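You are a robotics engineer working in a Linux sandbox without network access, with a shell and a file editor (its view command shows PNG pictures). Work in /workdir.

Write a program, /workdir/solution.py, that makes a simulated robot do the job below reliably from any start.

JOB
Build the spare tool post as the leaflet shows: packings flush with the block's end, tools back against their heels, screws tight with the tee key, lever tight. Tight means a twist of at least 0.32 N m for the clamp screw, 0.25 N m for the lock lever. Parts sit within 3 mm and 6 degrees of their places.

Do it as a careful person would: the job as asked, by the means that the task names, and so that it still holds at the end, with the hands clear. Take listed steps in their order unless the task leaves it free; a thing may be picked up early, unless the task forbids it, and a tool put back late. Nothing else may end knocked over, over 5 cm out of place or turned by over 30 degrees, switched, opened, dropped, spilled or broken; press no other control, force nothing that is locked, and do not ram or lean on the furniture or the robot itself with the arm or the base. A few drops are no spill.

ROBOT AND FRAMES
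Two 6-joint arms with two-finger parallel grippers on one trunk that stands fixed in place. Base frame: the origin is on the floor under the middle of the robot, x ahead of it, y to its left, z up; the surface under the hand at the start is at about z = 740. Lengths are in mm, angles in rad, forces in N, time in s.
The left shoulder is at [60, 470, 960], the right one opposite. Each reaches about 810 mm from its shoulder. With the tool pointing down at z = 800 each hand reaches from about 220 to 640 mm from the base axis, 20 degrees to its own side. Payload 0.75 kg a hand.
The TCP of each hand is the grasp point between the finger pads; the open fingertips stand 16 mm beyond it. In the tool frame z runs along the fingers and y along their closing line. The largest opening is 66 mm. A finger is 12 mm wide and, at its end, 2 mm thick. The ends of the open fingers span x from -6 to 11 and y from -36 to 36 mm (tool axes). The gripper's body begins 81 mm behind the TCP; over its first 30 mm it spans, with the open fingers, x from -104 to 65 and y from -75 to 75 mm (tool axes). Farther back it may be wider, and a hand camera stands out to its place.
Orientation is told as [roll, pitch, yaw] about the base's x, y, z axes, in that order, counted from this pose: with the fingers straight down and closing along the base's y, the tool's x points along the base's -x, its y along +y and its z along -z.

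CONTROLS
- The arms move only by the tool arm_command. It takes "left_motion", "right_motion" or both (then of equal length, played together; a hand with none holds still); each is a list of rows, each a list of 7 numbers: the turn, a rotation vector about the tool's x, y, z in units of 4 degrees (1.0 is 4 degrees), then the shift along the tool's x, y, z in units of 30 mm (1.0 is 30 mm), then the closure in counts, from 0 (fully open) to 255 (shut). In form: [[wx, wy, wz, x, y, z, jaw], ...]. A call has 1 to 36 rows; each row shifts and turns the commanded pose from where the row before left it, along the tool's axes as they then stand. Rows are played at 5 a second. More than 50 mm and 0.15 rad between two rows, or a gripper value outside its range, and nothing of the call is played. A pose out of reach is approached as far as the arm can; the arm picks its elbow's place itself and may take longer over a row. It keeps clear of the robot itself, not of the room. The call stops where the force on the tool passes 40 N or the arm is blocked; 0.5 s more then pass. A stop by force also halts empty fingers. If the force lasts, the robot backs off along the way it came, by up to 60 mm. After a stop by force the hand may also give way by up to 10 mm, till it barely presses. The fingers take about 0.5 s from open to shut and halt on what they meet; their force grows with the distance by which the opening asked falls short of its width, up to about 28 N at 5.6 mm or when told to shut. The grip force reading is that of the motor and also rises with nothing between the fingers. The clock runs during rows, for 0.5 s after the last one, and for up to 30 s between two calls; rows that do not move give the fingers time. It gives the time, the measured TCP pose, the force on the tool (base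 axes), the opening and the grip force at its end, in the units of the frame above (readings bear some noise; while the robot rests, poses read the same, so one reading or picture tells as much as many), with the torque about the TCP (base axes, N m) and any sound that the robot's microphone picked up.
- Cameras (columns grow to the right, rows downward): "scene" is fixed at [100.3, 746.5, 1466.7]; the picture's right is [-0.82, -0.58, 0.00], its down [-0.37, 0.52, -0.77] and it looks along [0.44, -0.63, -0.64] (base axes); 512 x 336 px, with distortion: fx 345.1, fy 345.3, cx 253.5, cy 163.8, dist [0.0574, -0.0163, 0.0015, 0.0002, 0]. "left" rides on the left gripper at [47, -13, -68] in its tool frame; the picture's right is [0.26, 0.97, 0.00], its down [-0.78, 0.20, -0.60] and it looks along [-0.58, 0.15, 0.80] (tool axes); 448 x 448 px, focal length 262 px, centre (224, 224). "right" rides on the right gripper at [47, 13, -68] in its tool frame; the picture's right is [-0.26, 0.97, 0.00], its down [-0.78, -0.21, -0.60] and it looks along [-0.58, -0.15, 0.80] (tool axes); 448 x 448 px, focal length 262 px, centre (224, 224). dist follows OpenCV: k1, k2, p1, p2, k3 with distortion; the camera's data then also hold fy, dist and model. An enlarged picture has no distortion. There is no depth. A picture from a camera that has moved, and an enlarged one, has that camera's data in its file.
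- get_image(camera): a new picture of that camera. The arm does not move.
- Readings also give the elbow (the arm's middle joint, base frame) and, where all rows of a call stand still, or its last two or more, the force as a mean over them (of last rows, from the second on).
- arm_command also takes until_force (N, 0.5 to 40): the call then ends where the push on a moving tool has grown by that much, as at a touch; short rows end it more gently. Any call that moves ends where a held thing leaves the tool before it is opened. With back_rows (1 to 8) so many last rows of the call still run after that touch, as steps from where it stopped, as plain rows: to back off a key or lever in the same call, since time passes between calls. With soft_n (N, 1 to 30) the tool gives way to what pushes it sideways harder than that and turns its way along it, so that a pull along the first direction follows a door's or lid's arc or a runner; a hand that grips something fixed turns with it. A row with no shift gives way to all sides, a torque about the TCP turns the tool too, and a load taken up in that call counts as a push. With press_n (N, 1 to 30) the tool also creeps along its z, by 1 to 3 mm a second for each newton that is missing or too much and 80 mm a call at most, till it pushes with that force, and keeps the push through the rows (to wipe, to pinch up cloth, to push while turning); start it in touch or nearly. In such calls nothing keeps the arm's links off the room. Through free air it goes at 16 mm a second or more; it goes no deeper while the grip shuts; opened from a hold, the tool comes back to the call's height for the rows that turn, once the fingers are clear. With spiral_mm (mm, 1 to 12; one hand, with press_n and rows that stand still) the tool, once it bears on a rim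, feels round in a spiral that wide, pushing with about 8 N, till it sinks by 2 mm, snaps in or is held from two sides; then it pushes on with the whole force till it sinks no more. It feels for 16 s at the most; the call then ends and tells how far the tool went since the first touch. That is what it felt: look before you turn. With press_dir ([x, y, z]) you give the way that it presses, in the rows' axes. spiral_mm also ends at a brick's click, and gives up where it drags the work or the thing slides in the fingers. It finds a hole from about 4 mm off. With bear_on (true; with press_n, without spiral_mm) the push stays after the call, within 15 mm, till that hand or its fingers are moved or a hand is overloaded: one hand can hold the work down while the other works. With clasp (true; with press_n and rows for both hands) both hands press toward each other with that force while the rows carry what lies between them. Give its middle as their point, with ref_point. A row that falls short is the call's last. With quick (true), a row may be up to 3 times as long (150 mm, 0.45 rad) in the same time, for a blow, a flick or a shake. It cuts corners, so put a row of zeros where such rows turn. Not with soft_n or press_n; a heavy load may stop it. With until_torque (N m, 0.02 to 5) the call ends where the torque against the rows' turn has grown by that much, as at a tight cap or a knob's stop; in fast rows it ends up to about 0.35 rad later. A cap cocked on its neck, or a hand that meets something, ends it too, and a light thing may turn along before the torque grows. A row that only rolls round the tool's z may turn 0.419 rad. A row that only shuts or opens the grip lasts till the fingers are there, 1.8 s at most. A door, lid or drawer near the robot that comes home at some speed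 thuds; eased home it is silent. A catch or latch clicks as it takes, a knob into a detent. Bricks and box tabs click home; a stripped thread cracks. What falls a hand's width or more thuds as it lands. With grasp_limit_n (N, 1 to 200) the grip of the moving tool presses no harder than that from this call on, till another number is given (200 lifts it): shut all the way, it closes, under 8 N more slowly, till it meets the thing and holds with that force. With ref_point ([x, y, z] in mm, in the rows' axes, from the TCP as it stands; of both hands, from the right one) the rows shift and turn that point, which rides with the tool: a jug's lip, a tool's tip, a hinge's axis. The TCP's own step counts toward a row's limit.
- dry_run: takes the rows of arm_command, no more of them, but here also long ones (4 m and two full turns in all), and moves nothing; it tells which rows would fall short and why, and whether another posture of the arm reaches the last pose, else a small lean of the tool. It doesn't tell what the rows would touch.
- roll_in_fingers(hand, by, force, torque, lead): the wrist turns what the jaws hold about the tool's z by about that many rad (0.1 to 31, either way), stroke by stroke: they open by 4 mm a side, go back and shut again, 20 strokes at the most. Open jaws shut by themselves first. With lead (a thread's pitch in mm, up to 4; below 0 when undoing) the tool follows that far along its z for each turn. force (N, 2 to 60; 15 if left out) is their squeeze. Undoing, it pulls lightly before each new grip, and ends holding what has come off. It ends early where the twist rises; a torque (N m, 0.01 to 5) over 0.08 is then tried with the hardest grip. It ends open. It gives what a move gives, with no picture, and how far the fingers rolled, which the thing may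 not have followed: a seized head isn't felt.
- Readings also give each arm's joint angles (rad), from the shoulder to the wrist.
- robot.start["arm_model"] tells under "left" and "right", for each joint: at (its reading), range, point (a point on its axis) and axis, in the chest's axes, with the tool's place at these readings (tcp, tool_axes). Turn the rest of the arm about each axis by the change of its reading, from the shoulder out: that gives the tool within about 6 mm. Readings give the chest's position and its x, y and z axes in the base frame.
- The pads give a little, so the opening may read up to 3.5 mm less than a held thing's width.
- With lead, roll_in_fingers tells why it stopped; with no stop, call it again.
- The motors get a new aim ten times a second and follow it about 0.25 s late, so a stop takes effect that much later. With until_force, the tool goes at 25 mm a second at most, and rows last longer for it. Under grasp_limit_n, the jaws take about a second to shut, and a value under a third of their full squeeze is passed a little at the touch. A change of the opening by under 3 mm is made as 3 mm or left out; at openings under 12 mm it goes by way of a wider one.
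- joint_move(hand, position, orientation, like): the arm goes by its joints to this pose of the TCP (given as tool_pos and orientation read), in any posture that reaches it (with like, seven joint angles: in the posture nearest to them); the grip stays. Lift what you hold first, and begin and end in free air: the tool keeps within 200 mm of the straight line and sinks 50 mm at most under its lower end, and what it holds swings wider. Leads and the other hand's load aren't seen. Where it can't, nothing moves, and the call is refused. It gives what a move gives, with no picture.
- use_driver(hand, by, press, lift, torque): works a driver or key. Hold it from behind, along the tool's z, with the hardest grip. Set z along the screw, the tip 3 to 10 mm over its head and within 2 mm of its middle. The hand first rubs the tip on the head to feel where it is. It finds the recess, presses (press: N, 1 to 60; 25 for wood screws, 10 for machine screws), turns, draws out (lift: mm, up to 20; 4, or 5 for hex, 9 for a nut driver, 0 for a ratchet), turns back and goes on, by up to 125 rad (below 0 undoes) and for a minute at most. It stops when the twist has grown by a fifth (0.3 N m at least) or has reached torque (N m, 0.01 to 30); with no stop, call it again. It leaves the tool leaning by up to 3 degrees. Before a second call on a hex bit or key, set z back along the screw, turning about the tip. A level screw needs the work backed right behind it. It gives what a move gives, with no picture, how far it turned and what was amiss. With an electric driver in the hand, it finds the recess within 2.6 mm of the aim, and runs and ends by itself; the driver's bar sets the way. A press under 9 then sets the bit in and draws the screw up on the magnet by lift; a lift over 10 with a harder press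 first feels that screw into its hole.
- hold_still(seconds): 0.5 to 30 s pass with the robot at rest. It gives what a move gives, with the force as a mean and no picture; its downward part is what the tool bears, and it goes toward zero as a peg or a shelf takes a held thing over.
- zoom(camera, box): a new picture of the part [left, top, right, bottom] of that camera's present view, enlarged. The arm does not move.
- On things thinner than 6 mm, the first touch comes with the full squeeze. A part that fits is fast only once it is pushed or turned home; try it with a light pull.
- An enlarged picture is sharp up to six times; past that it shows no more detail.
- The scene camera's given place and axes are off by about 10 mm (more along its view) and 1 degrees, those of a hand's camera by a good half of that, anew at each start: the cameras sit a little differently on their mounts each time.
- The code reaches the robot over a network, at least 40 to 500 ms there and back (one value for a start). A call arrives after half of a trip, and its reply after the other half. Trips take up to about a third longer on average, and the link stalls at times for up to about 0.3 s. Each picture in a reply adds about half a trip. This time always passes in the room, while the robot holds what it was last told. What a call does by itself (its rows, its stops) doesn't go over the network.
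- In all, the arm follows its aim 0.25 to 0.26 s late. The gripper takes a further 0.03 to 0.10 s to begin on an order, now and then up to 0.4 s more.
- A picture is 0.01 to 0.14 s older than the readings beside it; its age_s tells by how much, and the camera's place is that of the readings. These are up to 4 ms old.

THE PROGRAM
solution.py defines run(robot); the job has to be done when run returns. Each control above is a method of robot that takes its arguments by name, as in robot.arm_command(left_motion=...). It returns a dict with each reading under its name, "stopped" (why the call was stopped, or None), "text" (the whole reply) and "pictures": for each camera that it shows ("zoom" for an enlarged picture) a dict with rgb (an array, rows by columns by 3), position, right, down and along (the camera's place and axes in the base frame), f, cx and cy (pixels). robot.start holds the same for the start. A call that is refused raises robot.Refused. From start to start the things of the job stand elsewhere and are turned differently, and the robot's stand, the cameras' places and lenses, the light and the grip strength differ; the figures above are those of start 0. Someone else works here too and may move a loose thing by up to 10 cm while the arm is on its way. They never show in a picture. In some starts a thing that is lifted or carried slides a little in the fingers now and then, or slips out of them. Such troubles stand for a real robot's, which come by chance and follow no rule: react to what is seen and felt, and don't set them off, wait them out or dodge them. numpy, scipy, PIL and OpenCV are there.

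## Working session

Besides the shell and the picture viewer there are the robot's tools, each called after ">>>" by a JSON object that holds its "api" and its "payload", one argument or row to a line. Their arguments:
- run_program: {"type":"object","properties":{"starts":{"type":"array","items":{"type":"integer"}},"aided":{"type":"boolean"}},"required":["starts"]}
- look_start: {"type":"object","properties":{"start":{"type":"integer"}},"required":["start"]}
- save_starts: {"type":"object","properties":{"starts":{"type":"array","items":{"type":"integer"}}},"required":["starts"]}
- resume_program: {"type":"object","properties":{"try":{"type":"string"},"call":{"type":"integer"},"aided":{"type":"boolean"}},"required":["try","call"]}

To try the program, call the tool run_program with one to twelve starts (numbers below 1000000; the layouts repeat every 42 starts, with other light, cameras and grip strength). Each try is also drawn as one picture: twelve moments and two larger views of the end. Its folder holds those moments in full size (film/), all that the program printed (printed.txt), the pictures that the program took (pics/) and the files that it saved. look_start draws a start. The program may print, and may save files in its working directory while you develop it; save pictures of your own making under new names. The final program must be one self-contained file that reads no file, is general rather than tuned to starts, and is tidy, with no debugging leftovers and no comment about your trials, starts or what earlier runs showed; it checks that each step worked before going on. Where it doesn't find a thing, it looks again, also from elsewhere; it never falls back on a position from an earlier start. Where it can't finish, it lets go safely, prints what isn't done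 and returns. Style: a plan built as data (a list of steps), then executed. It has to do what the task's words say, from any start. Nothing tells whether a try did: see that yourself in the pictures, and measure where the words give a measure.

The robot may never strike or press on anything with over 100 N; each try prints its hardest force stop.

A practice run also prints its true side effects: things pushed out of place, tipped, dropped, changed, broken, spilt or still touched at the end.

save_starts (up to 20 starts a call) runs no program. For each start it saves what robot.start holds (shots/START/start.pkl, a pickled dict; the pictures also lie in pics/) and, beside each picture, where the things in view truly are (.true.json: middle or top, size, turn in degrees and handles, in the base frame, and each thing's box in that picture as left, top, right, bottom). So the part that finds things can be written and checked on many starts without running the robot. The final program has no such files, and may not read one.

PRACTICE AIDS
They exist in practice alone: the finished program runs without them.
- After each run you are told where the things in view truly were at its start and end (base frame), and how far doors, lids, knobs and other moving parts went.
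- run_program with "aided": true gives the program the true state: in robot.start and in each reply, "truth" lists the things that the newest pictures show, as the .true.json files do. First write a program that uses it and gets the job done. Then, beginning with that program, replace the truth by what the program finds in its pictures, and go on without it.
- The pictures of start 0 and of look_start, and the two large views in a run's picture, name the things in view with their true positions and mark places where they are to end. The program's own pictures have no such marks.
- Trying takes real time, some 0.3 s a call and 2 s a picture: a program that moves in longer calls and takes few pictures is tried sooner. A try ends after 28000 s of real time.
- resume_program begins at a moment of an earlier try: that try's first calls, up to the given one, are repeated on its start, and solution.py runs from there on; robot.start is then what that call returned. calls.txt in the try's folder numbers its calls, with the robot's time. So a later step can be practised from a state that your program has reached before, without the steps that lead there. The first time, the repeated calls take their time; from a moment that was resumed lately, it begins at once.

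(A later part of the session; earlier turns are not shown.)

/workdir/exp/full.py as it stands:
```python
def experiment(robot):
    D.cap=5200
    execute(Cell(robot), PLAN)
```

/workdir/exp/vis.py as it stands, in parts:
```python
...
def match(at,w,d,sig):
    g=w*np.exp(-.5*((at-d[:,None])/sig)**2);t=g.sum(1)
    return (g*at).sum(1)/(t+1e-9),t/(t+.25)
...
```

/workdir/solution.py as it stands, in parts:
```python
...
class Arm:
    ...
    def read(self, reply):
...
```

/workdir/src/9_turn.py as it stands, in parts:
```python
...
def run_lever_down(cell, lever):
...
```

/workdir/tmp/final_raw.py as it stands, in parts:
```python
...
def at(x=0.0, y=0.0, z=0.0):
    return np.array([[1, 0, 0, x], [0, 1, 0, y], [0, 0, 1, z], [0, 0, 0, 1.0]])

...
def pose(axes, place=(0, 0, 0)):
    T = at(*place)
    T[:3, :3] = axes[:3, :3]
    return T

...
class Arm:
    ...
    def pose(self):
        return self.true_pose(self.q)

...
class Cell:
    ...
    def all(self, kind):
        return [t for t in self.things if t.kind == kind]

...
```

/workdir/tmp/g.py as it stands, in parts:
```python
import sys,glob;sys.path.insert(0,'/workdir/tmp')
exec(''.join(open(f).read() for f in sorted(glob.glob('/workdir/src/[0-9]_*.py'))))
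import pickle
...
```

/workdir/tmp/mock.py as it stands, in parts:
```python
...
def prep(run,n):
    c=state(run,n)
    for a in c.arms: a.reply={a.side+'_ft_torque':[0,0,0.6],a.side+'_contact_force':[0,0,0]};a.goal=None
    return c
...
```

```bash
cd /workdir && cat > build.sh <<'EOF'
#!/bin/bash
cd /workdir
if [ "$1" = final ]; then
python - <<'PY'
import re,glob
s=''.join(open(f).read() for f in sorted(glob.glob('/workdir/src/[0-9]_*.py')))
s='\n'.join(l for l in s.split('\n') if not re.match(r'\s*(say|keep)\(',l))
s=re.sub(r'\n+(# -{20,})',r'\n\n\n\1',s)
open('/workdir/solution.py','w').write(s.rstrip('\n')+'\n')
PY
else cat src/[0-9]_*.py src/dev.py "$@" > solution.py; fi
python -c "import ast;ast.parse(open('solution.py').read())" && wc -l solution.py
EOF
./build.sh exp/full.py; cat tmp/mock.py; python tmp/undef.py solution.py | grep -v ^unused; pgrep -af mem | head; free -m
```

```text
2720 solution.py
exec(open('/workdir/tmp/g.py').read())
def say(*a): print(*[str(x)[:100] for x in a])
def send(self,**k):
    self.rows=[]
    if self.goal is not None: self.q=self.goal.copy()
    self.opening=max(self.width-1 if self.held else 0,OPEN*(1-self.jaw/255))
Arm.send=send
Arm.resync=lambda s:None
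def gauge(cell,arm,thing,base,guesses=()):
    if thing is arm.held: thing.pose=arm.pose@thing.in_hand
    return []
def remeasure(*a): return True
def ktr(*a): return ''
def parts(): return ''
def tr(*a): return ''
def find_socket(cell,n): cell.sockets[n]=0.3
def close_on(cell,arm,thing,T,g,skew=0.0):
    G_, width = (column[g] for column in grasps(thing.kind)[:2])
    cell.travel(arm, skewed(T @ G_, skew) @ at(z=-LOOK), 42);arm.glide(skewed(T@G_,skew))
    arm.held, arm.grasp, arm.width, thing.in_hand = thing, g, width, inv(G_);arm.grip(0)
def find_in_hand(*a): pass
Cell.inspect=lambda s,t:True
Cell.view=lambda *a:None
Cell.aimed=lambda *a:None
def prep(run,n):
    c=state(run,n)
    for a in c.arms: a.reply={a.side+'_ft_torque':[0,0,0.6],a.side+'_contact_force':[0,0,0]};a.goal=None
    return c
def G(A,B): g=gap(A,B);return f"(rot {g[:3]/DEG} mm {g[3:]})"
def FT(a): return 0,0
never used: {'seen', 'run', 'resume', 'os', 'sys', 'put_in_screw', 'shots', 'tighten'}
               total        used        free      shared  buff/cache   available
Mem:            3984         405        3461          13         377        3579
Swap:              0           0           0
```

```bash
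cd /workdir && cat > tmp/t1.py <<'EOF'
exec(open('/workdir/tmp/mock.py').read())
c=prep('064_start142',27)
lever=c.all('lever')[0];lever.pose=c.slide.pose@at(z=92);lever.mounted=True;c.fitted['lever',0]=lever
n=[0]
def say(*a):
    n[0]+=1
    if n[0]%10==0 or 'cranked' in a[0]: print(*a)
run_lever_down(c,lever);print(n)
EOF
python tmp/t1.py
```

```text
      crank 1773 [ 0. -0.  0.]
      crank 1863 [ 0. -0.  0.]
      crank 1953 [ 0. -0.  0.]
      crank 2043 [ 0. -0.  0.]
      crank 2133 [ 0. -0.  0.]
   cranked [0.0 0.0 83.6 | 0.0 0.0 55.0] 
[54]
```

>>> {"api": "run_program", "payload": {
  "starts": [20,21,22,23,24,25,26,27,28,29],
  "aided": false
}}

```text
start 20: the program ran to its end; ended at 4334 s after 1784 calls; force stops 0; side effects: none; picture: runs/065_start20/film.png
truly, at the start (base frame, mm): bronze pivot sleeve middle [384.0, 232.0, 764.0], turned 176.0 degrees; seating ring middle [339.0, 65.0, 744.0], turned 125.0 degrees; slotted tool block middle [509.0, 237.0, 761.0], turned -79.0 degrees; heeled packing middle [301.0, 501.0, 748.0], turned -19.0 degrees; green lathe tool middle [532.0, 479.0, 746.0], turned -88.0 degrees; heeled packing middle [265.0, 226.0, 746.0], turned -117.0 degrees; green lathe tool middle [420.0, 391.0, 746.0], turned 6.0 degrees; tall post collar middle [297.0, -55.0, 754.0], turned -27.0 degrees; brass thrust washer middle [447.0, -149.0, 762.0], turned -86.0 degrees; clamp screw middle [355.0, -49.0, 745.0], turned 53.0 degrees; clamp screw middle [288.0, -133.0, 745.0], turned 13.0 degrees; clamp screw middle [267.0, -220.0, 745.0], turned -158.0 degrees; clamp screw middle [363.0, -367.0, 745.0], turned -140.0 degrees; lock lever middle [579.0, -108.0, 751.0], turned -55.0 degrees;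 packing rest middle [293.0, 288.0, 747.0], turned -83.0 degrees; washer peg middle [447.0, -149.0, 752.0], turned -86.0 degrees
truly, at the end (base frame, mm): seating ring middle [460.0, 79.0, 798.0], turned -93.0 degrees; slotted tool block middle [460.0, 80.0, 823.0], turned -90.0 degrees; heeled packing middle [446.0, 101.0, 820.0], turned -88.0 degrees; green lathe tool middle [459.0, 58.0, 823.0], turned 92.0 degrees; heeled packing middle [475.0, 59.0, 820.0], turned 92.0 degrees; green lathe tool middle [462.0, 102.0, 823.0], turned -88.0 degrees; tall post collar middle [460.0, 80.0, 858.0], turned 0.0 degrees; brass thrust washer middle [460.0, 80.0, 874.0], turned -133.0 degrees; clamp screw middle [446.0, 101.0, 844.0], turned -147.0 degrees; clamp screw middle [446.0, 59.0, 844.0], turned -84.0 degrees; clamp screw middle [474.0, 59.0, 844.0], turned -61.0 degrees; clamp screw middle [474.0, 101.0, 844.0], turned 84.0 degrees; lock lever middle [456.0, 54.0, 899.0], turned 172.0 degrees; packing rest middle [293.0, 288.0, 747.0], turned -83.0 degrees; screw block middle [350.0, -230.0, 751.0], turned -90.0 degrees; red tee key middle [655.0, -259.0, 799.0], turned -76.0 degrees
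the ring is not in the fingers
the packing is not seen in the fingers
the tool does not go into its slot
the tool is not in the fingers
The tool post is built.

start 21: the program ran to its end; ended at 3124 s after 1280 calls; force stops 0; side effects: none; picture: runs/065_start21/film.png
truly, at the start (base frame, mm): bronze pivot sleeve middle [308.0, 35.0, 764.0], turned 6.0 degrees; seating ring middle [400.0, 502.0, 744.0], turned 144.0 degrees; slotted tool block middle [313.0, 178.0, 761.0], turned -76.0 degrees; heeled packing middle [265.0, 410.0, 748.0], turned -177.0 degrees; green lathe tool middle [466.0, 335.0, 746.0], turned -114.0 degrees; heeled packing middle [314.0, 265.0, 762.0], turned 103.0 degrees; green lathe tool middle [535.0, 192.0, 746.0], turned -94.0 degrees; tall post collar middle [462.0, 139.0, 754.0], turned -111.0 degrees; brass thrust washer middle [455.0, -260.0, 762.0], turned -114.0 degrees; clamp screw middle [306.0, -47.0, 745.0], turned -13.0 degrees; clamp screw middle [265.0, -226.0, 745.0], turned -133.0 degrees; clamp screw middle [411.0, -341.0, 745.0], turned -123.0 degrees; clamp screw middle [365.0, -421.0, 745.0], turned -129.0 degrees; lock lever middle [550.0, -285.0, 751.0], turned 156.0 degrees; packing rest middle [348.0, 287.0, 747.0], turned -114.0 degrees; screw block middle [350.0, -280.0, 751.0], turned -90.0 degrees
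truly, at the end (base frame, mm): seating ring middle [460.0, 29.0, 798.0], turned -93.0 degrees; slotted tool block middle [460.0, 30.0, 823.0], turned 90.0 degrees; heeled packing middle [474.0, 9.0, 820.0], turned 92.0 degrees; green lathe tool middle [457.0, 8.0, 823.0], turned 90.0 degrees; heeled packing middle [447.0, 50.0, 820.0], turned -89.0 degrees; green lathe tool middle [464.0, 51.0, 823.0], turned -89.0 degrees; tall post collar middle [460.0, 30.0, 858.0], turned -128.0 degrees; brass thrust washer middle [460.0, 30.0, 874.0], turned -150.0 degrees; clamp screw middle [446.0, 51.0, 844.0], turned 101.0 degrees; clamp screw middle [446.0, 9.0, 844.0], turned -108.0 degrees; clamp screw middle [474.0, 9.0, 844.0], turned -117.0 degrees; lock lever middle [483.0, 16.0, 899.0], turned -121.0 degrees; red tee key middle [474.0, -421.0, 799.0], turned -115.0 degrees; key block middle [475.0, -421.0, 757.0], turned -115.0 degrees; packing rest middle [348.0, 287.0, 747.0], turned -114.0 degrees; screw block middle [350.0, -280.0, 751.0], turned -90.0 degrees
The tool post is built.

start 22: the program ran to its end; ended at 3169 s after 1452 calls; force stops 0; side effects: none; picture: runs/065_start22/film.png
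truly, at the start (base frame, mm): bronze pivot sleeve middle [381.0, 189.0, 764.0], turned -114.0 degrees; seating ring middle [534.0, 192.0, 744.0], turned 18.0 degrees; slotted tool block middle [320.0, 111.0, 761.0], turned -73.0 degrees; heeled packing middle [399.0, 425.0, 756.0], turned 156.0 degrees; green lathe tool middle [491.0, 439.0, 746.0], turned -35.0 degrees; heeled packing middle [289.0, 313.0, 748.0], turned 138.0 degrees; green lathe tool middle [476.0, 324.0, 746.0], turned -152.0 degrees; tall post collar middle [492.0, -296.0, 754.0], turned 169.0 degrees; brass thrust washer middle [470.0, -172.0, 762.0], turned -68.0 degrees; clamp screw middle [436.0, -240.0, 745.0], turned -151.0 degrees; clamp screw middle [269.0, -184.0, 745.0], turned 178.0 degrees; clamp screw middle [262.0, -239.0, 745.0], turned -118.0 degrees; clamp screw middle [331.0, -396.0, 745.0], turned 27.0 degrees; lock lever middle [569.0, -232.0, 751.0], turned -134.0 degrees; packing rest middle [358.0, 376.0, 747.0], turned -91.0 degrees; screw block middle [350.0, -280.0, 751.0], turned -90.0 degrees
truly, at the end (base frame, mm): seating ring middle [460.0, 29.0, 798.0], turned -91.0 degrees; slotted tool block middle [460.0, 30.0, 823.0], turned 90.0 degrees; heeled packing middle [446.0, 51.0, 820.0], turned -88.0 degrees; green lathe tool middle [457.0, 8.0, 823.0], turned 90.0 degrees; heeled packing middle [474.0, 9.0, 820.0], turned 91.0 degrees; green lathe tool middle [462.0, 51.0, 823.0], turned -89.0 degrees; tall post collar middle [460.0, 30.0, 858.0], turned -164.0 degrees; brass thrust washer middle [460.0, 30.0, 874.0], turned -74.0 degrees; clamp screw middle [446.0, 51.0, 844.0], turned 134.0 degrees; clamp screw middle [474.0, 9.0, 844.0], turned -84.0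 degrees; clamp screw middle [446.0, 9.0, 844.0], turned -117.0 degrees; lock lever middle [483.0, 16.0, 899.0], turned -122.0 degrees; packing rest middle [358.0, 376.0, 747.0], turned -91.0 degrees; screw block middle [350.0, -280.0, 751.0], turned -90.0 degrees; red tee key middle [618.0, -353.0, 799.0], turned -117.0 degrees; key block middle [617.0, -353.0, 757.0], turned -117.0 degrees
the screw is not in the fingers
the screw is not in the fingers
The tool post is built.

start 23: the program ran to its end; ended at 3464 s after 1387 calls; force stops 0; side effects: none; picture: runs/065_start23/film.png
truly, at the start (base frame, mm): bronze pivot sleeve middle [359.0, -150.0, 764.0], turned 132.0 degrees; seating ring middle [332.0, 162.0, 744.0], turned 4.0 degrees; slotted tool block middle [490.0, 200.0, 761.0], turned 12.0 degrees; heeled packing middle [382.0, 475.0, 748.0], turned -59.0 degrees; green lathe tool middle [576.0, 399.0, 746.0], turned -83.0 degrees; heeled packing middle [297.0, 354.0, 748.0], turned 166.0 degrees; green lathe tool middle [381.0, 249.0, 746.0], turned 41.0 degrees; tall post collar middle [419.0, 130.0, 754.0], turned 63.0 degrees; brass thrust washer middle [450.0, -230.0, 762.0], turned -90.0 degrees; clamp screw middle [300.0, 12.0, 745.0], turned -78.0 degrees; clamp screw middle [476.0, -287.0, 745.0], turned -6.0 degrees; clamp screw middle [260.0, -266.0, 745.0], turned 171.0 degrees; clamp screw middle [424.0, -332.0, 745.0], turned 47.0 degrees; lock lever middle [520.0, -194.0, 751.0], turned -74.0 degrees; screw block middle [350.0, -280.0, 751.0], turned -90.0 degrees; packing rest middle [350.0, 360.0, 747.0], turned -90.0 degrees
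truly, at the end (base frame, mm): seating ring middle [460.0, 29.0, 798.0], turned -92.0 degrees; slotted tool block middle [460.0, 30.0, 823.0], turned -89.0 degrees; heeled packing middle [474.0, 9.0, 820.0], turned 92.0 degrees; green lathe tool middle [457.0, 9.0, 823.0], turned 91.0 degrees; heeled packing middle [446.0, 52.0, 820.0], turned -89.0 degrees; green lathe tool middle [463.0, 51.0, 823.0], turned -89.0 degrees; tall post collar middle [460.0, 30.0, 858.0], turned 46.0 degrees; brass thrust washer middle [460.0, 30.0, 874.0], turned -141.0 degrees; clamp screw middle [446.0, 51.0, 844.0], turned 106.0 degrees; clamp screw middle [446.0, 9.0, 844.0], turned -67.0 degrees; clamp screw middle [474.0, 51.0, 844.0], turned 135.0 degrees; clamp screw middle [474.0, 9.0, 844.0], turned -81.0 degrees; lock lever middle [483.0, 16.0, 899.0], turned -122.0 degrees; red tee key middle [539.0, -432.0, 799.0], turned -105.0 degrees; packing rest middle [350.0, 360.0, 747.0], turned -90.0 degrees; screw block middle [350.0, -280.0, 751.0], turned -90.0 degrees
The tool post is built.

start 24: the program ran to its end; ended at 4116 s after 1856 calls; force stops 0; side effects: none; picture: runs/065_start24/film.png
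truly, at the start (base frame, mm): bronze pivot sleeve middle [365.0, 33.0, 764.0], turned -125.0 degrees; seating ring middle [475.0, 532.0, 744.0], turned -106.0 degrees; slotted tool block middle [420.0, 246.0, 761.0], turned -126.0 degrees; heeled packing middle [392.0, 505.0, 748.0], turned -49.0 degrees; green lathe tool middle [648.0, 434.0, 746.0], turned 123.0 degrees; heeled packing middle [350.0, 378.0, 758.0], turned 78.0 degrees; green lathe tool middle [568.0, 362.0, 746.0], turned 89.0 degrees; tall post collar middle [344.0, -35.0, 754.0], turned 61.0 degrees; brass thrust washer middle [604.0, -209.0, 762.0], turned -108.0 degrees; clamp screw middle [512.0, -155.0, 745.0], turned -80.0 degrees; clamp screw middle [341.0, -147.0, 745.0], turned -74.0 degrees; clamp screw middle [357.0, -250.0, 745.0], turned -171.0 degrees; clamp screw middle [413.0, -318.0, 745.0], turned 6.0 degrees; lock lever middle [660.0, -119.0, 751.0], turned -28.0 degrees; screw block middle [434.0, -226.0, 751.0], turned -89.0 degrees; packing rest middle [393.0, 373.0, 747.0], turned -95.0 degrees
truly, at the end (base frame, mm): seating ring middle [510.0, 79.0, 798.0], turned -92.0 degrees; slotted tool block middle [510.0, 80.0, 823.0], turned -90.0 degrees; heeled packing middle [525.0, 59.0, 820.0], turned 91.0 degrees; green lathe tool middle [509.0, 58.0, 823.0], turned 90.0 degrees; heeled packing middle [497.0, 101.0, 820.0], turned -88.0 degrees; green lathe tool middle [515.0, 102.0, 823.0], turned -88.0 degrees; tall post collar middle [510.0, 80.0, 858.0], turned 60.0 degrees; brass thrust washer middle [510.0, 80.0, 874.0], turned -82.0 degrees; clamp screw middle [496.0, 101.0, 844.0], turned 156.0 degrees; clamp screw middle [496.0, 59.0, 844.0], turned -164.0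 degrees; clamp screw middle [524.0, 101.0, 844.0], turned 129.0 degrees; clamp screw middle [524.0, 59.0, 844.0], turned -141.0 degrees; lock lever middle [484.0, 74.0, 899.0], turned 102.0 degrees; red tee key middle [514.0, -349.0, 799.0], turned -74.0 degrees; packing rest middle [393.0, 373.0, 747.0], turned -95.0 degrees; key block middle [513.0, -349.0, 757.0], turned -75.0 degrees
the packing is not in the fingers
the screw is not seen in the fingers
The tool post is built.

start 25: the program ran to its end; ended at 3134 s after 1407 calls; force stops 0; side effects: none; picture: runs/065_start25/film.png
truly, at the start (base frame, mm): bronze pivot sleeve middle [267.0, 84.0, 764.0], turned 62.0 degrees; seating ring middle [616.0, 37.0, 744.0], turned -151.0 degrees; slotted tool block middle [454.0, 156.0, 761.0], turned -125.0 degrees; heeled packing middle [252.0, 312.0, 748.0], turned -160.0 degrees; green lathe tool middle [639.0, 368.0, 746.0], turned 101.0 degrees; heeled packing middle [323.0, 170.0, 762.0], turned -64.0 degrees; green lathe tool middle [486.0, 296.0, 746.0], turned 110.0 degrees; tall post collar middle [657.0, -170.0, 754.0], turned 167.0 degrees; brass thrust washer middle [579.0, -195.0, 762.0], turned -99.0 degrees; clamp screw middle [419.0, -198.0, 745.0], turned 75.0 degrees; clamp screw middle [268.0, -310.0, 745.0], turned -94.0 degrees; clamp screw middle [358.0, -348.0, 761.0], turned -73.0 degrees; clamp screw middle [371.0, -390.0, 761.0], turned -73.0 degrees; lock lever middle [640.0, -324.0, 751.0], turned 34.0 degrees; packing rest middle [312.0, 192.0, 747.0], turned -64.0 degrees; screw block middle [352.0, -327.0, 751.0], turned -73.0 degrees
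truly, at the end (base frame, mm): bronze pivot sleeve middle [460.0, -21.0, 818.0], turned -162.0 degrees; seating ring middle [460.0, -21.0, 798.0], turned -92.0 degrees; slotted tool block middle [460.0, -20.0, 823.0], turned -92.0 degrees; heeled packing middle [472.0, -42.0, 820.0], turned 89.0 degrees; green lathe tool middle [456.0, -42.0, 823.0], turned 89.0 degrees; heeled packing middle [448.0, 1.0, 820.0], turned -92.0 degrees; green lathe tool middle [465.0, 0.0, 823.0], turned -91.0 degrees; tall post collar middle [460.0, -20.0, 858.0], turned -150.0 degrees; brass thrust washer middle [460.0, -20.0, 874.0], turned -72.0 degrees; clamp screw middle [474.0, 0.0, 844.0], turned 77.0 degrees; clamp screw middle [473.0, -42.0, 844.0], turned -82.0 degrees; clamp screw middle [445.0, -41.0, 844.0], turned -156.0 degrees; clamp screw middle [446.0, 1.0, 844.0], turned -159.0 degrees; lock lever middle [433.0, -19.0, 899.0], turned 87.0 degrees; screw block middle [351.0, -327.0, 751.0], turned -73.0 degrees; red tee key middle [607.0, -468.0, 799.0], turned -72.0 degrees
The tool post is built.

start 26: the program ran to its end; ended at 3300 s after 1352 calls; force stops 0; side effects: none; picture: runs/065_start26/film.png
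truly, at the start (base frame, mm): bronze pivot sleeve middle [513.0, 74.0, 764.0], turned 24.0 degrees; seating ring middle [276.0, 23.0, 744.0], turned 135.0 degrees; slotted tool block middle [308.0, 243.0, 761.0], turned 79.0 degrees; heeled packing middle [261.0, 524.0, 748.0], turned -24.0 degrees; green lathe tool middle [520.0, 405.0, 746.0], turned 123.0 degrees; heeled packing middle [228.0, 357.0, 748.0], turned 175.0 degrees; green lathe tool middle [505.0, 269.0, 746.0], turned -113.0 degrees; tall post collar middle [427.0, 259.0, 754.0], turned -63.0 degrees; brass thrust washer middle [395.0, -221.0, 762.0], turned -89.0 degrees; clamp screw middle [226.0, -208.0, 745.0], turned -125.0 degrees; clamp screw middle [296.0, -202.0, 745.0], turned 92.0 degrees; clamp screw middle [354.0, -336.0, 745.0], turned -62.0 degrees; lock lever middle [485.0, -132.0, 751.0], turned 52.0 degrees; screw block middle [333.0, -204.0, 751.0], turned -88.0 degrees; packing rest middle [300.0, 410.0, 747.0], turned -90.0 degrees; washer peg middle [395.0, -221.0, 752.0], turned -89.0 degrees
truly, at the end (base frame, mm): slotted tool block middle [411.0, 79.0, 823.0], turned 88.0 degrees; green lathe tool middle [406.0, 58.0, 823.0], turned 88.0 degrees; heeled packing middle [397.0, 100.0, 820.0], turned -92.0 degrees; green lathe tool middle [414.0, 100.0, 823.0], turned -92.0 degrees; tall post collar middle [427.0, 259.0, 754.0], turned -63.0 degrees; brass thrust washer middle [395.0, -221.0, 762.0], turned -89.0 degrees; lock lever middle [485.0, -132.0, 751.0], turned 52.0 degrees; red tee key middle [534.0, -372.0, 799.0], turned -95.0 degrees; packing rest middle [300.0, 410.0, 747.0], turned -90.0 degrees; key block middle [534.0, -372.0, 757.0], turned -95.0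 degrees; washer peg middle [395.0, -221.0, 752.0], turned -89.0 degrees; screw block middle [333.0, -204.0, 751.0], turned -88.0 degrees
the ring is not where it was
the block is not in the fingers
the packing is not in the fingers
solution.py:2681: UserWarning: Gimbal lock detected. Setting third angle to zero since it is not possible to uniquely determine all angles.
  if info: say(' ',name,info(r,*a))
the screw is not in the fingers
the screw is not seen in its place
the screw is not on the post
no screw is found
no screw is found
Not done: run screw 4 down; check slot 1; check slot 2; look at the socket of screw 1; look at the socket of screw 2; look at the socket of screw 3; look at the socket of screw 4; tighten screw 1; tighten screw 2; tighten screw 3; tighten screw 4; put the key back; square the block; put the collar on; put the washer on; run the lever down; tighten the lever; take the hands away

start 27: the program ran to its end; ended at 1522 s after 721 calls; force stops 0; side effects: none; picture: runs/065_start27/film.png
truly, at the start (base frame, mm): bronze pivot sleeve middle [564.0, 118.0, 764.0], turned 11.0 degrees; seating ring middle [587.0, -82.0, 744.0], turned 144.0 degrees; slotted tool block middle [425.0, 80.0, 761.0], turned -93.0 degrees; heeled packing middle [387.0, 370.0, 748.0], turned -136.0 degrees; green lathe tool middle [582.0, 425.0, 746.0], turned -23.0 degrees; heeled packing middle [465.0, 295.0, 762.0], turned -92.0 degrees; green lathe tool middle [567.0, 252.0, 746.0], turned -166.0 degrees; tall post collar middle [328.0, -211.0, 754.0], turned -33.0 degrees; brass thrust washer middle [575.0, -191.0, 762.0], turned -90.0 degrees; clamp screw middle [520.0, -268.0, 745.0], turned 108.0 degrees; clamp screw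 middle [440.0, -274.0, 745.0], turned -71.0 degrees; clamp screw middle [350.0, -402.0, 761.0], turned -90.0 degrees; clamp screw middle [287.0, -350.0, 745.0], turned 172.0 degrees; lock lever middle [615.0, -343.0, 762.0], turned -113.0 degrees; screw block middle [350.0, -380.0, 751.0], turned -90.0 degrees
truly, at the end (base frame, mm): seating ring middle [461.0, -71.0, 841.0], turned -93.0 degrees; slotted tool block middle [425.0, 80.0, 761.0], turned -93.0 degrees; heeled packing middle [387.0, 370.0, 748.0], turned -136.0 degrees; green lathe tool middle [582.0, 425.0, 746.0], turned -23.0 degrees; heeled packing middle [465.0, 295.0, 762.0], turned -92.0 degrees; green lathe tool middle [567.0, 252.0, 746.0], turned -166.0 degrees; tall post collar middle [328.0, -211.0, 754.0], turned -33.0 degrees; brass thrust washer middle [575.0, -191.0, 762.0], turned -90.0 degrees; clamp screw middle [520.0, -268.0, 745.0], turned 108.0 degrees; clamp screw middle [440.0, -274.0, 745.0], turned -71.0 degrees; clamp screw middle [350.0, -402.0, 761.0], turned -90.0 degrees; clamp screw middle [287.0, -350.0, 745.0], turned 172.0 degrees; lock lever middle [615.0, -343.0, 762.0], turned -113.0 degrees; red tee key middle [471.0, -541.0, 799.0], turned -127.0 degrees; screw block middle [350.0, -380.0, 751.0], turned -90.0 degrees; key block middle [471.0, -541.0, 757.0], turned -127.0 degrees
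the ring is not in the fingers
no ring is found
no ring is found
no ring is found
Not done: put the ring on; put the block on; put packing 1 in; put packing 2 in; put tool 1 in; put tool 2 in; run screw 1 down; run screw 2 down; run screw 3 down; run screw 4 down; check slot 1; check slot 2; look at the socket of screw 1; look at the socket of screw 2; look at the socket of screw 3; look at the socket of screw 4; tighten screw 1; tighten screw 2; tighten screw 3; tighten screw 4; put the key back; square the block; put the collar on; put the washer on; run the lever down; tighten the lever; take the hands away

start 28: the program ran to its end; ended at 2820 s after 1268 calls; force stops 0; side effects: none; picture: runs/065_start28/film.png
truly, at the start (base frame, mm): bronze pivot sleeve middle [322.0, -32.0, 764.0], turned -27.0 degrees; seating ring middle [299.0, 76.0, 744.0], turned -177.0 degrees; slotted tool block middle [514.0, 248.0, 761.0], turned -167.0 degrees; heeled packing middle [319.0, 442.0, 748.0], turned -112.0 degrees; green lathe tool middle [512.0, 518.0, 746.0], turned 147.0 degrees; heeled packing middle [425.0, 199.0, 752.0], turned 173.0 degrees; green lathe tool middle [653.0, 356.0, 746.0], turned 93.0 degrees; tall post collar middle [548.0, 149.0, 754.0], turned 145.0 degrees; brass thrust washer middle [457.0, -163.0, 762.0], turned -117.0 degrees; clamp screw middle [270.0, -33.0, 745.0], turned 128.0 degrees; clamp screw middle [382.0, -196.0, 761.0], turned -93.0 degrees; clamp screw middle [303.0, -299.0, 745.0], turned -81.0 degrees; clamp screw middle [326.0, -363.0, 745.0], turned -124.0 degrees; lock lever middle [574.0, -142.0, 751.0], turned 11.0 degrees; screw block middle [381.0, -218.0, 751.0], turned -93.0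 degrees; washer peg middle [457.0, -163.0, 752.0], turned -117.0 degrees
truly, at the end (base frame, mm): slotted tool block middle [460.0, 30.0, 823.0], turned 90.0 degrees; heeled packing middle [474.0, 9.0, 820.0], turned 92.0 degrees; green lathe tool middle [458.0, 9.0, 823.0], turned 91.0 degrees; heeled packing middle [447.0, 52.0, 820.0], turned -88.0 degrees; green lathe tool middle [465.0, 51.0, 823.0], turned -88.0 degrees; tall post collar middle [460.0, 30.0, 858.0], turned 128.0 degrees; brass thrust washer middle [460.0, 30.0, 874.0], turned -166.0 degrees; clamp screw middle [446.0, 9.0, 844.0], turned -84.0 degrees; clamp screw middle [446.0, 51.0, 844.0], turned 180.0 degrees; clamp screw middle [474.0, 51.0, 844.0], turned 88.0 degrees; clamp screw middle [474.0, 9.0, 844.0], turned -110.0 degrees; lock lever middle [485.0, 20.0, 899.0], turned -111.0 degrees; red tee key middle [455.0, -374.0, 799.0], turned -75.0 degrees; key block middle [455.0, -374.0, 757.0], turned -64.0 degrees; packing rest middle [426.0, 256.0, 747.0], turned -93.0 degrees; screw block middle [383.0, -218.0, 751.0], turned -94.0 degrees
The tool post is built.

start 29: the program ran to its end; ended at 3756 s after 1696 calls; force stops 0; side effects: none; picture: runs/065_start29/film.png
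truly, at the start (base frame, mm): bronze pivot sleeve middle [610.0, 179.0, 764.0], turned 23.0 degrees; seating ring middle [348.0, 90.0, 744.0], turned -5.0 degrees; slotted tool block middle [435.0, 265.0, 761.0], turned 4.0 degrees; heeled packing middle [353.0, 392.0, 762.0], turned -147.0 degrees; green lathe tool middle [523.0, 429.0, 746.0], turned 66.0 degrees; heeled packing middle [441.0, 373.0, 748.0], turned -175.0 degrees; green lathe tool middle [656.0, 381.0, 746.0], turned 126.0 degrees; tall post collar middle [383.0, -361.0, 754.0], turned -8.0 degrees; brass thrust washer middle [563.0, -193.0, 762.0], turned -95.0 degrees; clamp screw middle [431.0, -97.0, 745.0], turned 152.0 degrees; clamp screw middle [506.0, -101.0, 745.0], turned 36.0 degrees; clamp screw middle [302.0, -217.0, 745.0], turned -162.0 degrees; clamp screw middle [432.0, -365.0, 745.0], turned 178.0 degrees; lock lever middle [647.0, -155.0, 751.0], turned 91.0 degrees; screw block middle [400.0, -230.0, 751.0], turned -90.0 degrees; red tee key middle [546.0, -302.0, 799.0], turned -89.0 degrees
truly, at the end (base frame, mm): seating ring middle [510.0, 79.0, 798.0], turned -92.0 degrees; slotted tool block middle [510.0, 80.0, 823.0], turned 91.0 degrees; heeled packing middle [498.0, 101.0, 820.0], turned -90.0 degrees; green lathe tool middle [506.0, 59.0, 823.0], turned 90.0 degrees; heeled packing middle [522.0, 59.0, 820.0], turned 91.0 degrees; green lathe tool middle [514.0, 102.0, 823.0], turned -93.0 degrees; tall post collar middle [510.0, 80.0, 858.0], turned -40.0 degrees; brass thrust washer middle [510.0, 80.0, 874.0], turned -82.0 degrees; clamp screw middle [496.0, 101.0, 844.0], turned 163.0 degrees; clamp screw middle [496.0, 59.0, 844.0], turned -174.0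 degrees; clamp screw middle [524.0, 101.0, 844.0], turned 102.0 degrees; clamp screw middle [524.0, 59.0, 844.0], turned -88.0 degrees; lock lever middle [530.0, 97.0, 899.0], turned -49.0 degrees; packing rest middle [362.0, 411.0, 747.0], turned -64.0 degrees; red tee key middle [547.0, -302.0, 799.0], turned -91.0 degrees; screw block middle [400.0, -230.0, 751.0], turned -90.0 degrees
the ring is not where it was
the tool is not in the fingers
the screw is not in the fingers
the washer is not in the fingers
the lever is not seen in its place
the lever is not on the post
The tool post is built.
```

```bash
cd /workdir; ./L 065_start27 | cut -c1-200 | sed -n 1,70p
```

```text
/workdir/runs/065_start27
 0 0s ##### calibrate the arms on the slide
 44 99s ##### find the parts
 74 145s ##### bring the parts within reach
 74 145s ##### put the sleeve on
 78 183s look sleeve 1.65 [566.5 122.2 739.9 | -0.3 -0.4 0.0]
 78 183s inspect sleeve True [566.5 122.2 739.9 | -0.3 -0.4 0.0] (rot [-0.32 -0.29 0.02] mm [0.38 -0.74 -0.04])
 89 207s take sleeve left skew 0 moved (rot [-0.27 -0.06 -0.03] mm [-0.44 1.07 1.34]) opening 17.3 of 18 tilt 68 score 0.72
 97 222s lined sleeve [-0.77 0. -0.02] [-2.12 0.95 -8.53] left [-0.2 -0.26 0.01]
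 98 224s entry [-1.38 2.6 -10.27] [2.4, -0.6, 1.4]
 99 229s entry [0.27 0.58 0.24] [-3.4, 2.7, -0.7]
 103 235s seated (rot [0.61 -0.2 -0.2] mm [0.74 0.52 0.59]) [-1.6, 1.9, -0.2]
 107 239s released (rot [-0.04 0.15 -0.] mm [0.91 0.5 0.58]) None
 107 239s ##### put the ring on
 111 247s look ring 1.64 [591.7 -77.6 741.7 | 0.5 0.1 -125.5]
 111 247s inspect ring True [591.7 -77.6 741.7 | 0.5 0.1 -125.5] (rot [-0.31 -0.5 -3.94] mm [0.81 -0.76 0.37])
 120 269s take ring right skew 0 moved (rot [-0.22 0.57 -0.13] mm [0.18 -1.16 0.8]) opening 53.0 of 54 tilt 29 score 0.86
 126 281s set_down [463.7 -373.9 740.0 | 0.0 0.0 -120.0]
 130 291s look ring 1.71 [463.4 -372.5 741.8 | 0.0 -0.1 -121.1]
 130 291s inspect ring True [463.4 -372.5 741.8 | 0.0 -0.1 -121.1] (rot [-0.1 0.01 -1.08] mm [-0.34 1.32 1.77])
 138 311s take ring right skew 0 moved (rot [0.84 -0.09 1.31] mm [-1.09 0.69 1.09]) opening 53.2 of 54 tilt 22 score 0.85
 147 335s lined ring [-1.2 0.81 1.07] [-0.14 -0.65 -6.95] left [0.13 -0.22 -0.54]
 148 337s entry [0.04 0.39 -0.01] [-2.6, -3.1, -4.1]
 153 344s lined ring [-0.18 -0. 0.26] [0.59 0.23 -2.32] left [-0.1 -0.08 -0.16]
 154 347s entry [-1.04 -2.12 -8.78] [-5.4, -5.4, 5.5]
 155 351s entry [-1.09 -2.34 -8.49] [-7.1, -5.3, 3.0]
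 156 355s entry [-0.34 -1.47 -6.62] [-7.3, -4.3, 1.9]
   TB put_on_stud,thread_on,gauge,find_in_hand,check_hold Slip: the ring is not in the fingers
 213 474s look rest 1.54 [465.5 324.6 739.1 | 0.0 0.2 88.1]
 217 480s look rest 1.55 [465.6 324.0 739.3 | -0.0 -0.2 -92.0]
 217 480s inspect rest True [465.6 324.0 739.3 | -0.0 -0.2 -92.0] (rot [-0.22 -0.09 -103.24] mm [-3.39 23.43 -0.92])
 221 500s look screw 1.42 [354.7 -399.2 746.4 | -0.1 -0.1 -0.0]
 221 500s inspect screw True [354.7 -399.2 746.4 | -0.1 -0.1 -0.0] (rot [-0.09 -0.05 -0.01] mm [-1.12 -2.45 0.07])
 225 507s look ring 0.81 [467.9 339.6 737.7 | 0.2 -0.1 -152.6]
 229 512s look ring 0.82 [470.8 339.1 738.1 | 0.5 0.2 -144.2]
 233 521s look ring 0.85 [470.6 339.7 738.3 | 0.8 0.4 -144.1]
 233 521s inspect ring False [466.4 339.7 740.0 | 0.0 0.1 34.3] (rot [0. 0. 0.] mm [0. 0. 0.])
 268 589s look rest 0.8 [424.5 70.5 739.6 | 0.3 0.2 -87.1]
 272 595s look rest 0.8 [425.2 74.5 739.2 | 0.9 0.6 -88.6]
 276 602s look rest 0.95 [436.0 70.1 738.4 | -0.1 0.1 87.7]
 276 602s inspect rest False [452.1 88.8 739.8 | -0.1 0.0 84.8] (rot [0. 0. 0.] mm [0. 0. 0.])
 280 611s look rest 1.52 [465.5 324.9 739.1 | 0.2 -0.1 -91.9]
 284 617s look rest 1.55 [466.0 324.0 738.9 | 0.2 -0.2 -91.9]
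 284 617s inspect rest True [466.0 324.0 738.9 | 0.2 -0.2 -91.9] (rot [-0.05 -0.25 -91.71] mm [-3.28 29.95 -1.])
 288 637s look ring 0.79 [469.7 331.1 742.0 | 0.4 0.1 -139.1]
 292 643s look ring 0.83 [470.3 330.9 742.2 | 0.7 0.3 -139.3]
 296 650s look ring 0.79 [470.0 328.5 741.4 | -0.6 1.1 133.5]
 296 650s inspect ring False [466.9 333.2 740.1 | 0.0 0.0 33.1] (rot [0. 0. 0.] mm [0. 0. 0.])
 331 715s look rest 1.55 [465.7 324.5 739.3 | -0.2 0.2 88.2]
 335 721s look rest 1.55 [465.9 324.0 739.3 | -0.0 -0.2 -91.9]
 335 721s inspect rest True [465.9 324.0 739.3 | -0.0 -0.2 -91.9] (rot [-0.35 -0.1 -70.84] mm [-6.42 19.77 -0.64])
 339 740s look ring 0.81 [464.5 339.5 737.9 | 0.1 0.5 37.1]
 343 746s look ring 0.8 [470.9 338.6 739.6 | -0.2 0.4 134.6]
 347 754s look ring 0.85 [470.4 339.8 739.7 | 0.5 0.2 -137.4]
 347 754s inspect ring False [466.6 340.8 740.0 | 0.0 0.1 34.7] (rot [0. 0. 0.] mm [0. 0. 0.])
   TB put_on_stud,locate Trouble: no ring is found
 355 769s look ring 0.81 [468.2 339.8 738.1 | 0.1 -0.1 -153.8]
 359 774s look ring 0.82 [470.8 339.1 738.3 | 0.4 0.2 -144.2]
 363 782s look ring 0.84 [470.5 339.8 739.6 | 0.5 0.2 -137.0]
 363 782s inspect ring False [466.6 340.8 740.0 | 0.0 0.1 34.7] (rot [0. 0. 0.] mm [0. 0. 0.])
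 397 849s look rest 0.78 [423.8 78.7 740.8 | 0.1 0.3 -84.8]
 401 854s look rest 0.83 [443.2 72.6 740.1 | 0.2 -0.3 88.3]
 405 862s look rest 0.93 [433.0 70.5 739.8 | -0.1 0.1 88.1]
 405 862s inspect rest False [451.6 70.9 739.9 | 0.1 -0.0 79.8] (rot [0. 0. 0.] mm [0. 0. 0.])
 409 871s look rest 1.54 [465.7 324.4 738.9 | -0.1 0.1 88.1]
 413 877s look rest 1.54 [465.6 324.0 739.1 | -0.1 0.2 88.0]
 413 877s inspect rest True [465.6 324.0 739.1 | -0.1 0.2 88.0] (rot [-0.36 0.09 77.07] mm [-3.18 23.52 -0.89])
 417 895s look ring 0.81 [464.3 339.5 738.4 | 0.2 0.5 37.6]
 421 901s look ring 0.8 [470.6 338.6 739.7 | -0.1 0.4 134.8]
 425 909s look ring 0.84 [470.3 339.8 739.0 | 0.4 0.3 -140.7]
```

```bash
cd /workdir && ./L 065_start26 | cut -c1-200 | awk '/run screw 1/{f=1} f' | head -120; ls runs/065_start26; tail -3 tmp/mem.log; sort -k2 -n tmp/mem.log | tail -2
```

```text
 574 1336s ##### run screw 1 down
 578 1345s look screw 1.35 [245.7 -46.7 741.9 | 0.0 82.1 -86.2]
 578 1345s inspect screw True [245.7 -46.7 741.9 | 0.0 82.1 -86.2] (rot [-0.75 -0.05 -0.84] mm [1.41 -0.13 -2.38])
 590 1380s take screw left skew 0 moved (rot [-1.64 -0.12 0.6] mm [-0.79 0.23 0.6]) opening 12.0 of 13 tilt 14 score 0.57
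 597 1399s set_down [428.0 506.2 743.8 | -54.7 77.8 94.7]
 601 1405s look screw 1.51 [429.6 506.5 743.0 | -51.8 77.3 95.2]
 601 1405s inspect screw True [429.6 506.5 743.0 | -51.8 77.3 95.2] (rot [0.41 0.67 -2.33] mm [1.62 0.32 -0.76])
 611 1428s take screw left skew 0 moved (rot [0.38 0.6 0.55] mm [0.05 0.39 1.21]) opening 12.3 of 13 tilt 30 score 0.60
 616 1442s over [0.73 -0.44 -1.13] [1.94 4.62 -13.52]
 623 1452s over [-4.3 0.82 0.04] [-0.9 -1.69 -1.87]
 630 1462s over [0.28 0.26 0.54] [0.94 0.82 -1.01]
 640 1481s in (rot [-0. -0.9 2.01] mm [0.45 0.01 -7.25])
 646 1498s started (rot [-0.49 -0.33 -48.12] mm [0.18 -0.2 -7.46]) None
 646 1498s ran 7.03 None None
 646 1498s strokes left 20 140 [0.83 0.4 1.71 -0.03 0.71 2.81]
 680 1605s ran 1.87 None None
 680 1605s strokes left 20 140 [0.84 0.41 1.71 -0.03 0.69 -0.33]
 713 1694s ran -0.03 None None
 713 1694s ##### run screw 2 down
 717 1705s look screw 1.4 [373.0 -337.3 742.4 | 0.1 81.5 179.0]
 717 1705s inspect screw True [373.0 -337.3 742.4 | 0.1 81.5 179.0] (rot [0. 0.28 -0.01] mm [0.42 -0.24 -2.24])
 724 1721s take screw right skew 0 moved (rot [-0. -0.28 0.44] mm [0.46 -0.55 1.31]) opening 11.7 of 13 tilt 17 score 0.53
 730 1740s over [3.49 -1.2 0.04] [-0.38 2.2 -12.54]
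 736 1754s over [-2.43 0.37 -0.25] [0.54 -1. 0.35]
 745 1768s in (rot [-1.7 -0.11 -0.19] mm [-0.04 -0.74 -6.95])
 750 1776s started (rot [-0.79 -0.53 -24.3] mm [0.5 -0.32 -6.99]) None
 750 1776s ran 7.5 None None
 750 1776s strokes right 20 140 [1.01 0.84 0.92 -0.02 1.06 0.4]
 794 1905s ran 1.88 None None
 794 1905s strokes right 20 140 [1.01 0.84 0.94 -0.02 1.04 -2.74]
 815 1971s ran -0.47 None None
 815 1971s ##### run screw 3 down
 819 1984s look screw 1.3 [237.0 -223.4 742.3 | -0.0 82.4 115.2]
 819 1984s inspect screw True [237.0 -223.4 742.3 | -0.0 82.4 115.2] (rot [0.56 0.25 -0.41] mm [1.69 0.38 -1.85])
 829 2011s take screw right skew 14 moved (rot [0.34 0.16 0.02] mm [-0.5 0.84 1.71]) opening 12.0 of 13 tilt 38 score 0.56
 830 2013s !! arm_command stopped in row 7 (right hand): the held thing left the tool
   TB follow,send Slip: the right arm was stopped: stopped in row 7 (right hand): the held thing left the tool; the commanded po
   TB put_in_screw,start_thread,fetch,set_down,travel,arrive,follow,check_hold Slip: the screw is not in the fingers
 839 2035s look screw 0.02 [236.7 -222.3 743.9 | 0.0 -82.0 -66.6]
 839 2035s inspect screw False [236.5 -222.6 744.0 | 0.0 -82.0 -64.8] (rot [0. 0. 0.] mm [0. 0. 0.])
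 874 2114s look screw 1.32 [313.8 -195.6 743.1 | -0.0 82.3 -148.2]
 874 2114s inspect screw True [313.8 -195.6 743.1 | -0.0 82.3 -148.2] (rot [-0.29 0.61 11.17] mm [-0.44 5.09 -0.68])
 878 2124s look screw 1.29 [270.4 -129.8 740.7 | -0.3 82.7 114.2]
 878 2124s inspect screw True [270.4 -129.8 740.7 | -0.3 82.7 114.2] (rot [0.24 0.07 -3.81] mm [-0.55 -0.58 -3.2])
 885 2146s take screw right skew 0 moved (rot [0.16 0.07 1.21] mm [0.77 0.6 2.55]) opening 12.3 of 13 tilt 18 score 0.57
 891 2160s set_down [273.6 -11.2 743.8 | -54.7 -77.8 -64.7]
 896 2175s look screw 1.53 [275.0 -8.4 742.8 | -51.9 -77.4 -66.2]
 896 2175s inspect screw True [275.0 -8.4 742.8 | -51.9 -77.4 -66.2] (rot [0.67 -0.37 1.24] mm [1.4 2.86 -1.01])
 904 2197s take screw left skew 0 moved (rot [0.91 -0.51 -1.02] mm [-0.53 0.11 0.68]) opening 12.0 of 13 tilt 14 score 0.58
 909 2214s over [2.54 0.04 0.61] [0.53 -2.25 -13.92]
 916 2226s in (rot [0.04 -0.1 -0.06] mm [0.26 -0.3 -7.28])
 922 2242s started (rot [-0.02 -0.99 -48.1] mm [0.24 -0.62 -7.37]) None
 922 2242s ran 7.13 None None
 922 2242s strokes left 25 140 [0.63 0.57 1.44 0.45 1.04 1.37]
 963 2362s ran 2.15 None None
 963 2362s strokes left 25 140 [0.63 0.58 1.44 0.45 1.03 1.37]
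 981 2411s ran 0.41 None None
 981 2411s strokes left 25 140 [0.63 0.58 1.44 0.46 1.03 1.36]
 996 2451s ran -0.05 None None
 996 2451s ##### run screw 4 down
1000 2460s look screw 1.32 [314.0 -195.3 741.5 | -0.0 82.2 -147.9]
1000 2460s inspect screw True [314.0 -195.3 741.5 | -0.0 82.2 -147.9] (rot [-0.07 0.11 0.33] mm [0.22 0.25 -1.53])
1007 2475s take screw right skew 0 moved (rot [-0.04 0.07 0.3] mm [-0.05 -0.37 1.92]) opening 12.0 of 13 tilt 14 score 0.59
1012 2493s over [2.38 -0.89 -0.2] [1.95 1.45 -13.4]
1025 2515s in (rot [-2.02 0.22 0.17] mm [-0.15 -0.38 -1.91])
1030 2521s over [2.64 1.26 0.08] [0.2 0.48 -2.2]
1040 2538s in (rot [-3.75 0.58 -0.66] mm [-0.93 -1.23 -6.96])
1115 2725s look screw 0.18 [562.0 -534.3 743.9 | 0.0 82.9 -26.0]
1115 2725s inspect screw False [563.3 -534.6 743.6 | -0.0 83.0 -22.4] (rot [0. 0. 0.] mm [0. 0. 0.])
1119 2734s look screw 0.35 [619.0 -542.7 742.1 | -0.1 83.2 -7.3]
1119 2734s inspect screw False [613.7 -540.1 743.7 | -0.0 83.0 -10.4] (rot [0. 0. 0.] mm [0. 0. 0.])
1123 2745s look screw 0.28 [738.2 -559.1 742.8 | 0.0 83.1 34.2]
1123 2745s inspect screw False [744.4 -552.0 743.6 | 0.0 83.0 35.8] (rot [0. 0. 0.] mm [0. 0. 0.])
1157 2825s look screw 0.53 [154.8 51.9 743.9 | 0.0 82.7 8.2]
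1157 2825s inspect screw False [190.1 25.1 746.0 | -0.0 0.0 0.0] (rot [0. 0. 0.] mm [0. 0. 0.])
1161 2837s look screw 0.24 [747.3 -537.5 747.4 | -0.1 83.2 -9.4]
1161 2837s inspect screw False [753.8 -531.5 746.7 | -0.0 83.0 -11.9] (rot [0. 0. 0.] mm [0. 0. 0.])
1165 2850s look screw 0.24 [750.8 -537.1 747.2 | -0.1 82.9 -8.3]
1165 2850s inspect screw False [753.8 -531.5 746.7 | -0.0 83.0 -11.9] (rot [0. 0. 0.] mm [0. 0. 0.])
1169 2862s look screw 0.26 [747.1 -537.9 748.1 | -0.3 83.8 -8.0]
1169 2862s inspect screw False [753.8 -531.5 746.7 | -0.0 83.0 -11.9] (rot [0. 0. 0.] mm [0. 0. 0.])
1173 2875s look screw 0.23 [747.7 -537.2 747.1 | -0.1 83.4 -8.8]
1173 2875s inspect screw False [753.8 -531.5 746.7 | -0.0 83.0 -11.9] (rot [0. 0. 0.] mm [0. 0. 0.])
1177 2887s look screw 0.23 [755.1 -536.8 746.8 | -0.0 83.0 -10.3]
1177 2887s inspect screw False [753.8 -531.5 746.7 | -0.0 83.0 -11.9] (rot [0. 0. 0.] mm [0. 0. 0.])
1182 2900s look screw 0.24 [751.1 -537.2 747.3 | -0.1 83.1 -8.6]
1182 2900s inspect screw False [753.8 -531.5 746.7 | -0.0 83.0 -11.9] (rot [0. 0. 0.] mm [0. 0. 0.])
   TB put_in_screw,start_thread,gauge,put_in_screw,examine,put_in_screw,start_thread,locate Trouble: no screw is found
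1251 3057s look screw 0.42 [611.2 -543.5 742.5 | -0.1 82.8 -5.1]
1251 3057s inspect screw False [613.8 -539.5 743.6 | -0.0 83.0 -10.5] (rot [0. 0. 0.] mm [0. 0. 0.])
1255 3068s look screw 0.22 [769.2 -529.6 745.0 | -0.2 0.1 0.0]
1255 3068s inspect screw False [742.8 -524.4 743.8 | 0.0 83.0 -24.4] (rot [0. 0. 0.] mm [0. 0. 0.])
1259 3079s look screw 0.2 [559.0 -535.3 743.0 | -0.0 82.9 -23.1]
1259 3079s inspect screw False [559.3 -532.1 743.4 | -0.0 83.0 -22.7] (rot [0. 0. 0.] mm [0. 0. 0.])
1293 3160s look screw 0.54 [154.4 53.4 744.5 | 0.0 82.8 11.3]
1293 3160s inspect screw False [190.1 26.1 745.9 | 0.0 0.0 -0.0] (rot [0. 0. 0.] mm [0. 0. 0.])
1297 3172s look screw 0.3 [755.6 -538.8 749.5 | -0.0 84.1 1.8]
1297 3172s inspect screw False [761.1 -532.0 749.5 | -0.0 83.0 0.9] (rot [0. 0. 0.] mm [0. 0. 0.])
1301 3182s look screw 0.6 [158.7 348.9 743.8 | 0.0 83.7 0.2]
1301 3182s inspect screw False [186.7 319.9 746.5 | -0.1 0.0 -0.0] (rot [0. 0. 0.] mm [0. 0. 0.])
1305 3192s look screw 0.39 [171.3 347.8 743.7 | -0.1 83.1 112.8]
1305 3192s inspect screw False [187.5 384.0 746.4 | -0.0 0.0 0.0] (rot [0. 0. 0.] mm [0. 0. 0.])
1309 3202s look screw 0.4 [189.4 410.5 745.6 | -0.2 0.1 -0.0]
1309 3202s inspect screw False [187.6 440.2 746.0 | -0.0 0.0 0.0] (rot [0. 0. 0.] mm [0. 0. 0.])
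1314 3212s look screw 0.41 [201.1 423.9 743.8 | -0.1 83.0 -99.0]
1314 3212s inspect screw False [187.6 440.2 746.0 | -0.0 0.0 0.0] (rot [0. 0. 0.] mm [0. 0. 0.])
1318 3222s look screw 0.37 [148.2 425.5 743.7 | 0.1 83.1 69.0]
1318 3222s inspect screw False [187.6 440.2 746.0 | -0.0 0.0 0.0] (rot [0. 0. 0.] mm [0. 0. 0.])
   TB put_in_screw,start_thread,locate Trouble: no screw is found
1352 3300s real 3882 cpu 340
calls.txt
film
film.png
log.pkl
log.txt
moves.pkl
pics
printed.txt
solution.py
state_0.pkl
state_1.pkl
state_10.pkl
state_11.pkl
state_12.pkl
state_2.pkl
state_3.pkl
state_4.pkl
state_5.pkl
state_6.pkl
state_7.pkl
state_8.pkl
state_9.pkl
views.bin
364 3620
361 3623
369 3615
364 3620
361 3623
```

```bash
cd /workdir && A=1 W=420 ./L 065_start27 147 180 | sed -n 1,30p; cat tmp/s.py; python tmp/s.py 065_start27 151-180
```

```text
/workdir/runs/065_start27
 147 335s lined ring [-1.2 0.81 1.07] [-0.14 -0.65 -6.95] left [0.13 -0.22 -0.54]
 148 337s entry [0.04 0.39 -0.01] [-2.6, -3.1, -4.1]
 152 342s gauge [[('slide', 0.76, 363), ('ring', 0.7, 350)], [('slide', 0.73, 201), ('ring', 0.7, 350)]]
 153 344s lined ring [-0.18 -0. 0.26] [0.59 0.23 -2.32] left [-0.1 -0.08 -0.16]
 154 347s entry [-1.04 -2.12 -8.78] [-5.4, -5.4, 5.5]
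 155 351s entry [-1.09 -2.34 -8.49] [-7.1, -5.3, 3.0]
 156 355s entry [-0.34 -1.47 -6.62] [-7.3, -4.3, 1.9]
   TB put_on_stud,thread_on,gauge,find_in_hand,check_hold Slip: the ring is not in the fingers
# usage: s.py run tag|calls... : montage of views with their last fits per kind
exec(open('/workdir/tmp/g.py').read())
import os
run=sys.argv[1];L=load(run if 'start' in run else run+'*');sel=[]
for a in sys.argv[2:]:
    if a.isdigit(): sel+=[l for l in L if l['call']==int(a)]
    elif '-' in a and a[0].isdigit(): x,y=map(int,a.split('-'));sel+=[l for l in L if x<=l['call']<=y]
    else: sel+=[l for l in L if l['tag']==a]
ims=[];sc=float(os.environ.get('S',1))
for l in sel:
    last={}
    for f in l['fits']: last[f[0]]=f
    v=mk(l);items=[(SHAPES[k],v.camera@inv(f[5])@f[1]) for k,f in last.items() if k]
    ims.append(draw(v,[] if os.environ.get('N') else items,sc,float(os.environ.get('GM',.7))))
mont(ims,min(len(ims),int(os.environ.get('C',3))),'tmp/m.png',[f"{l['call']} {l['side']} {l['tag']}" for l in sel])
```

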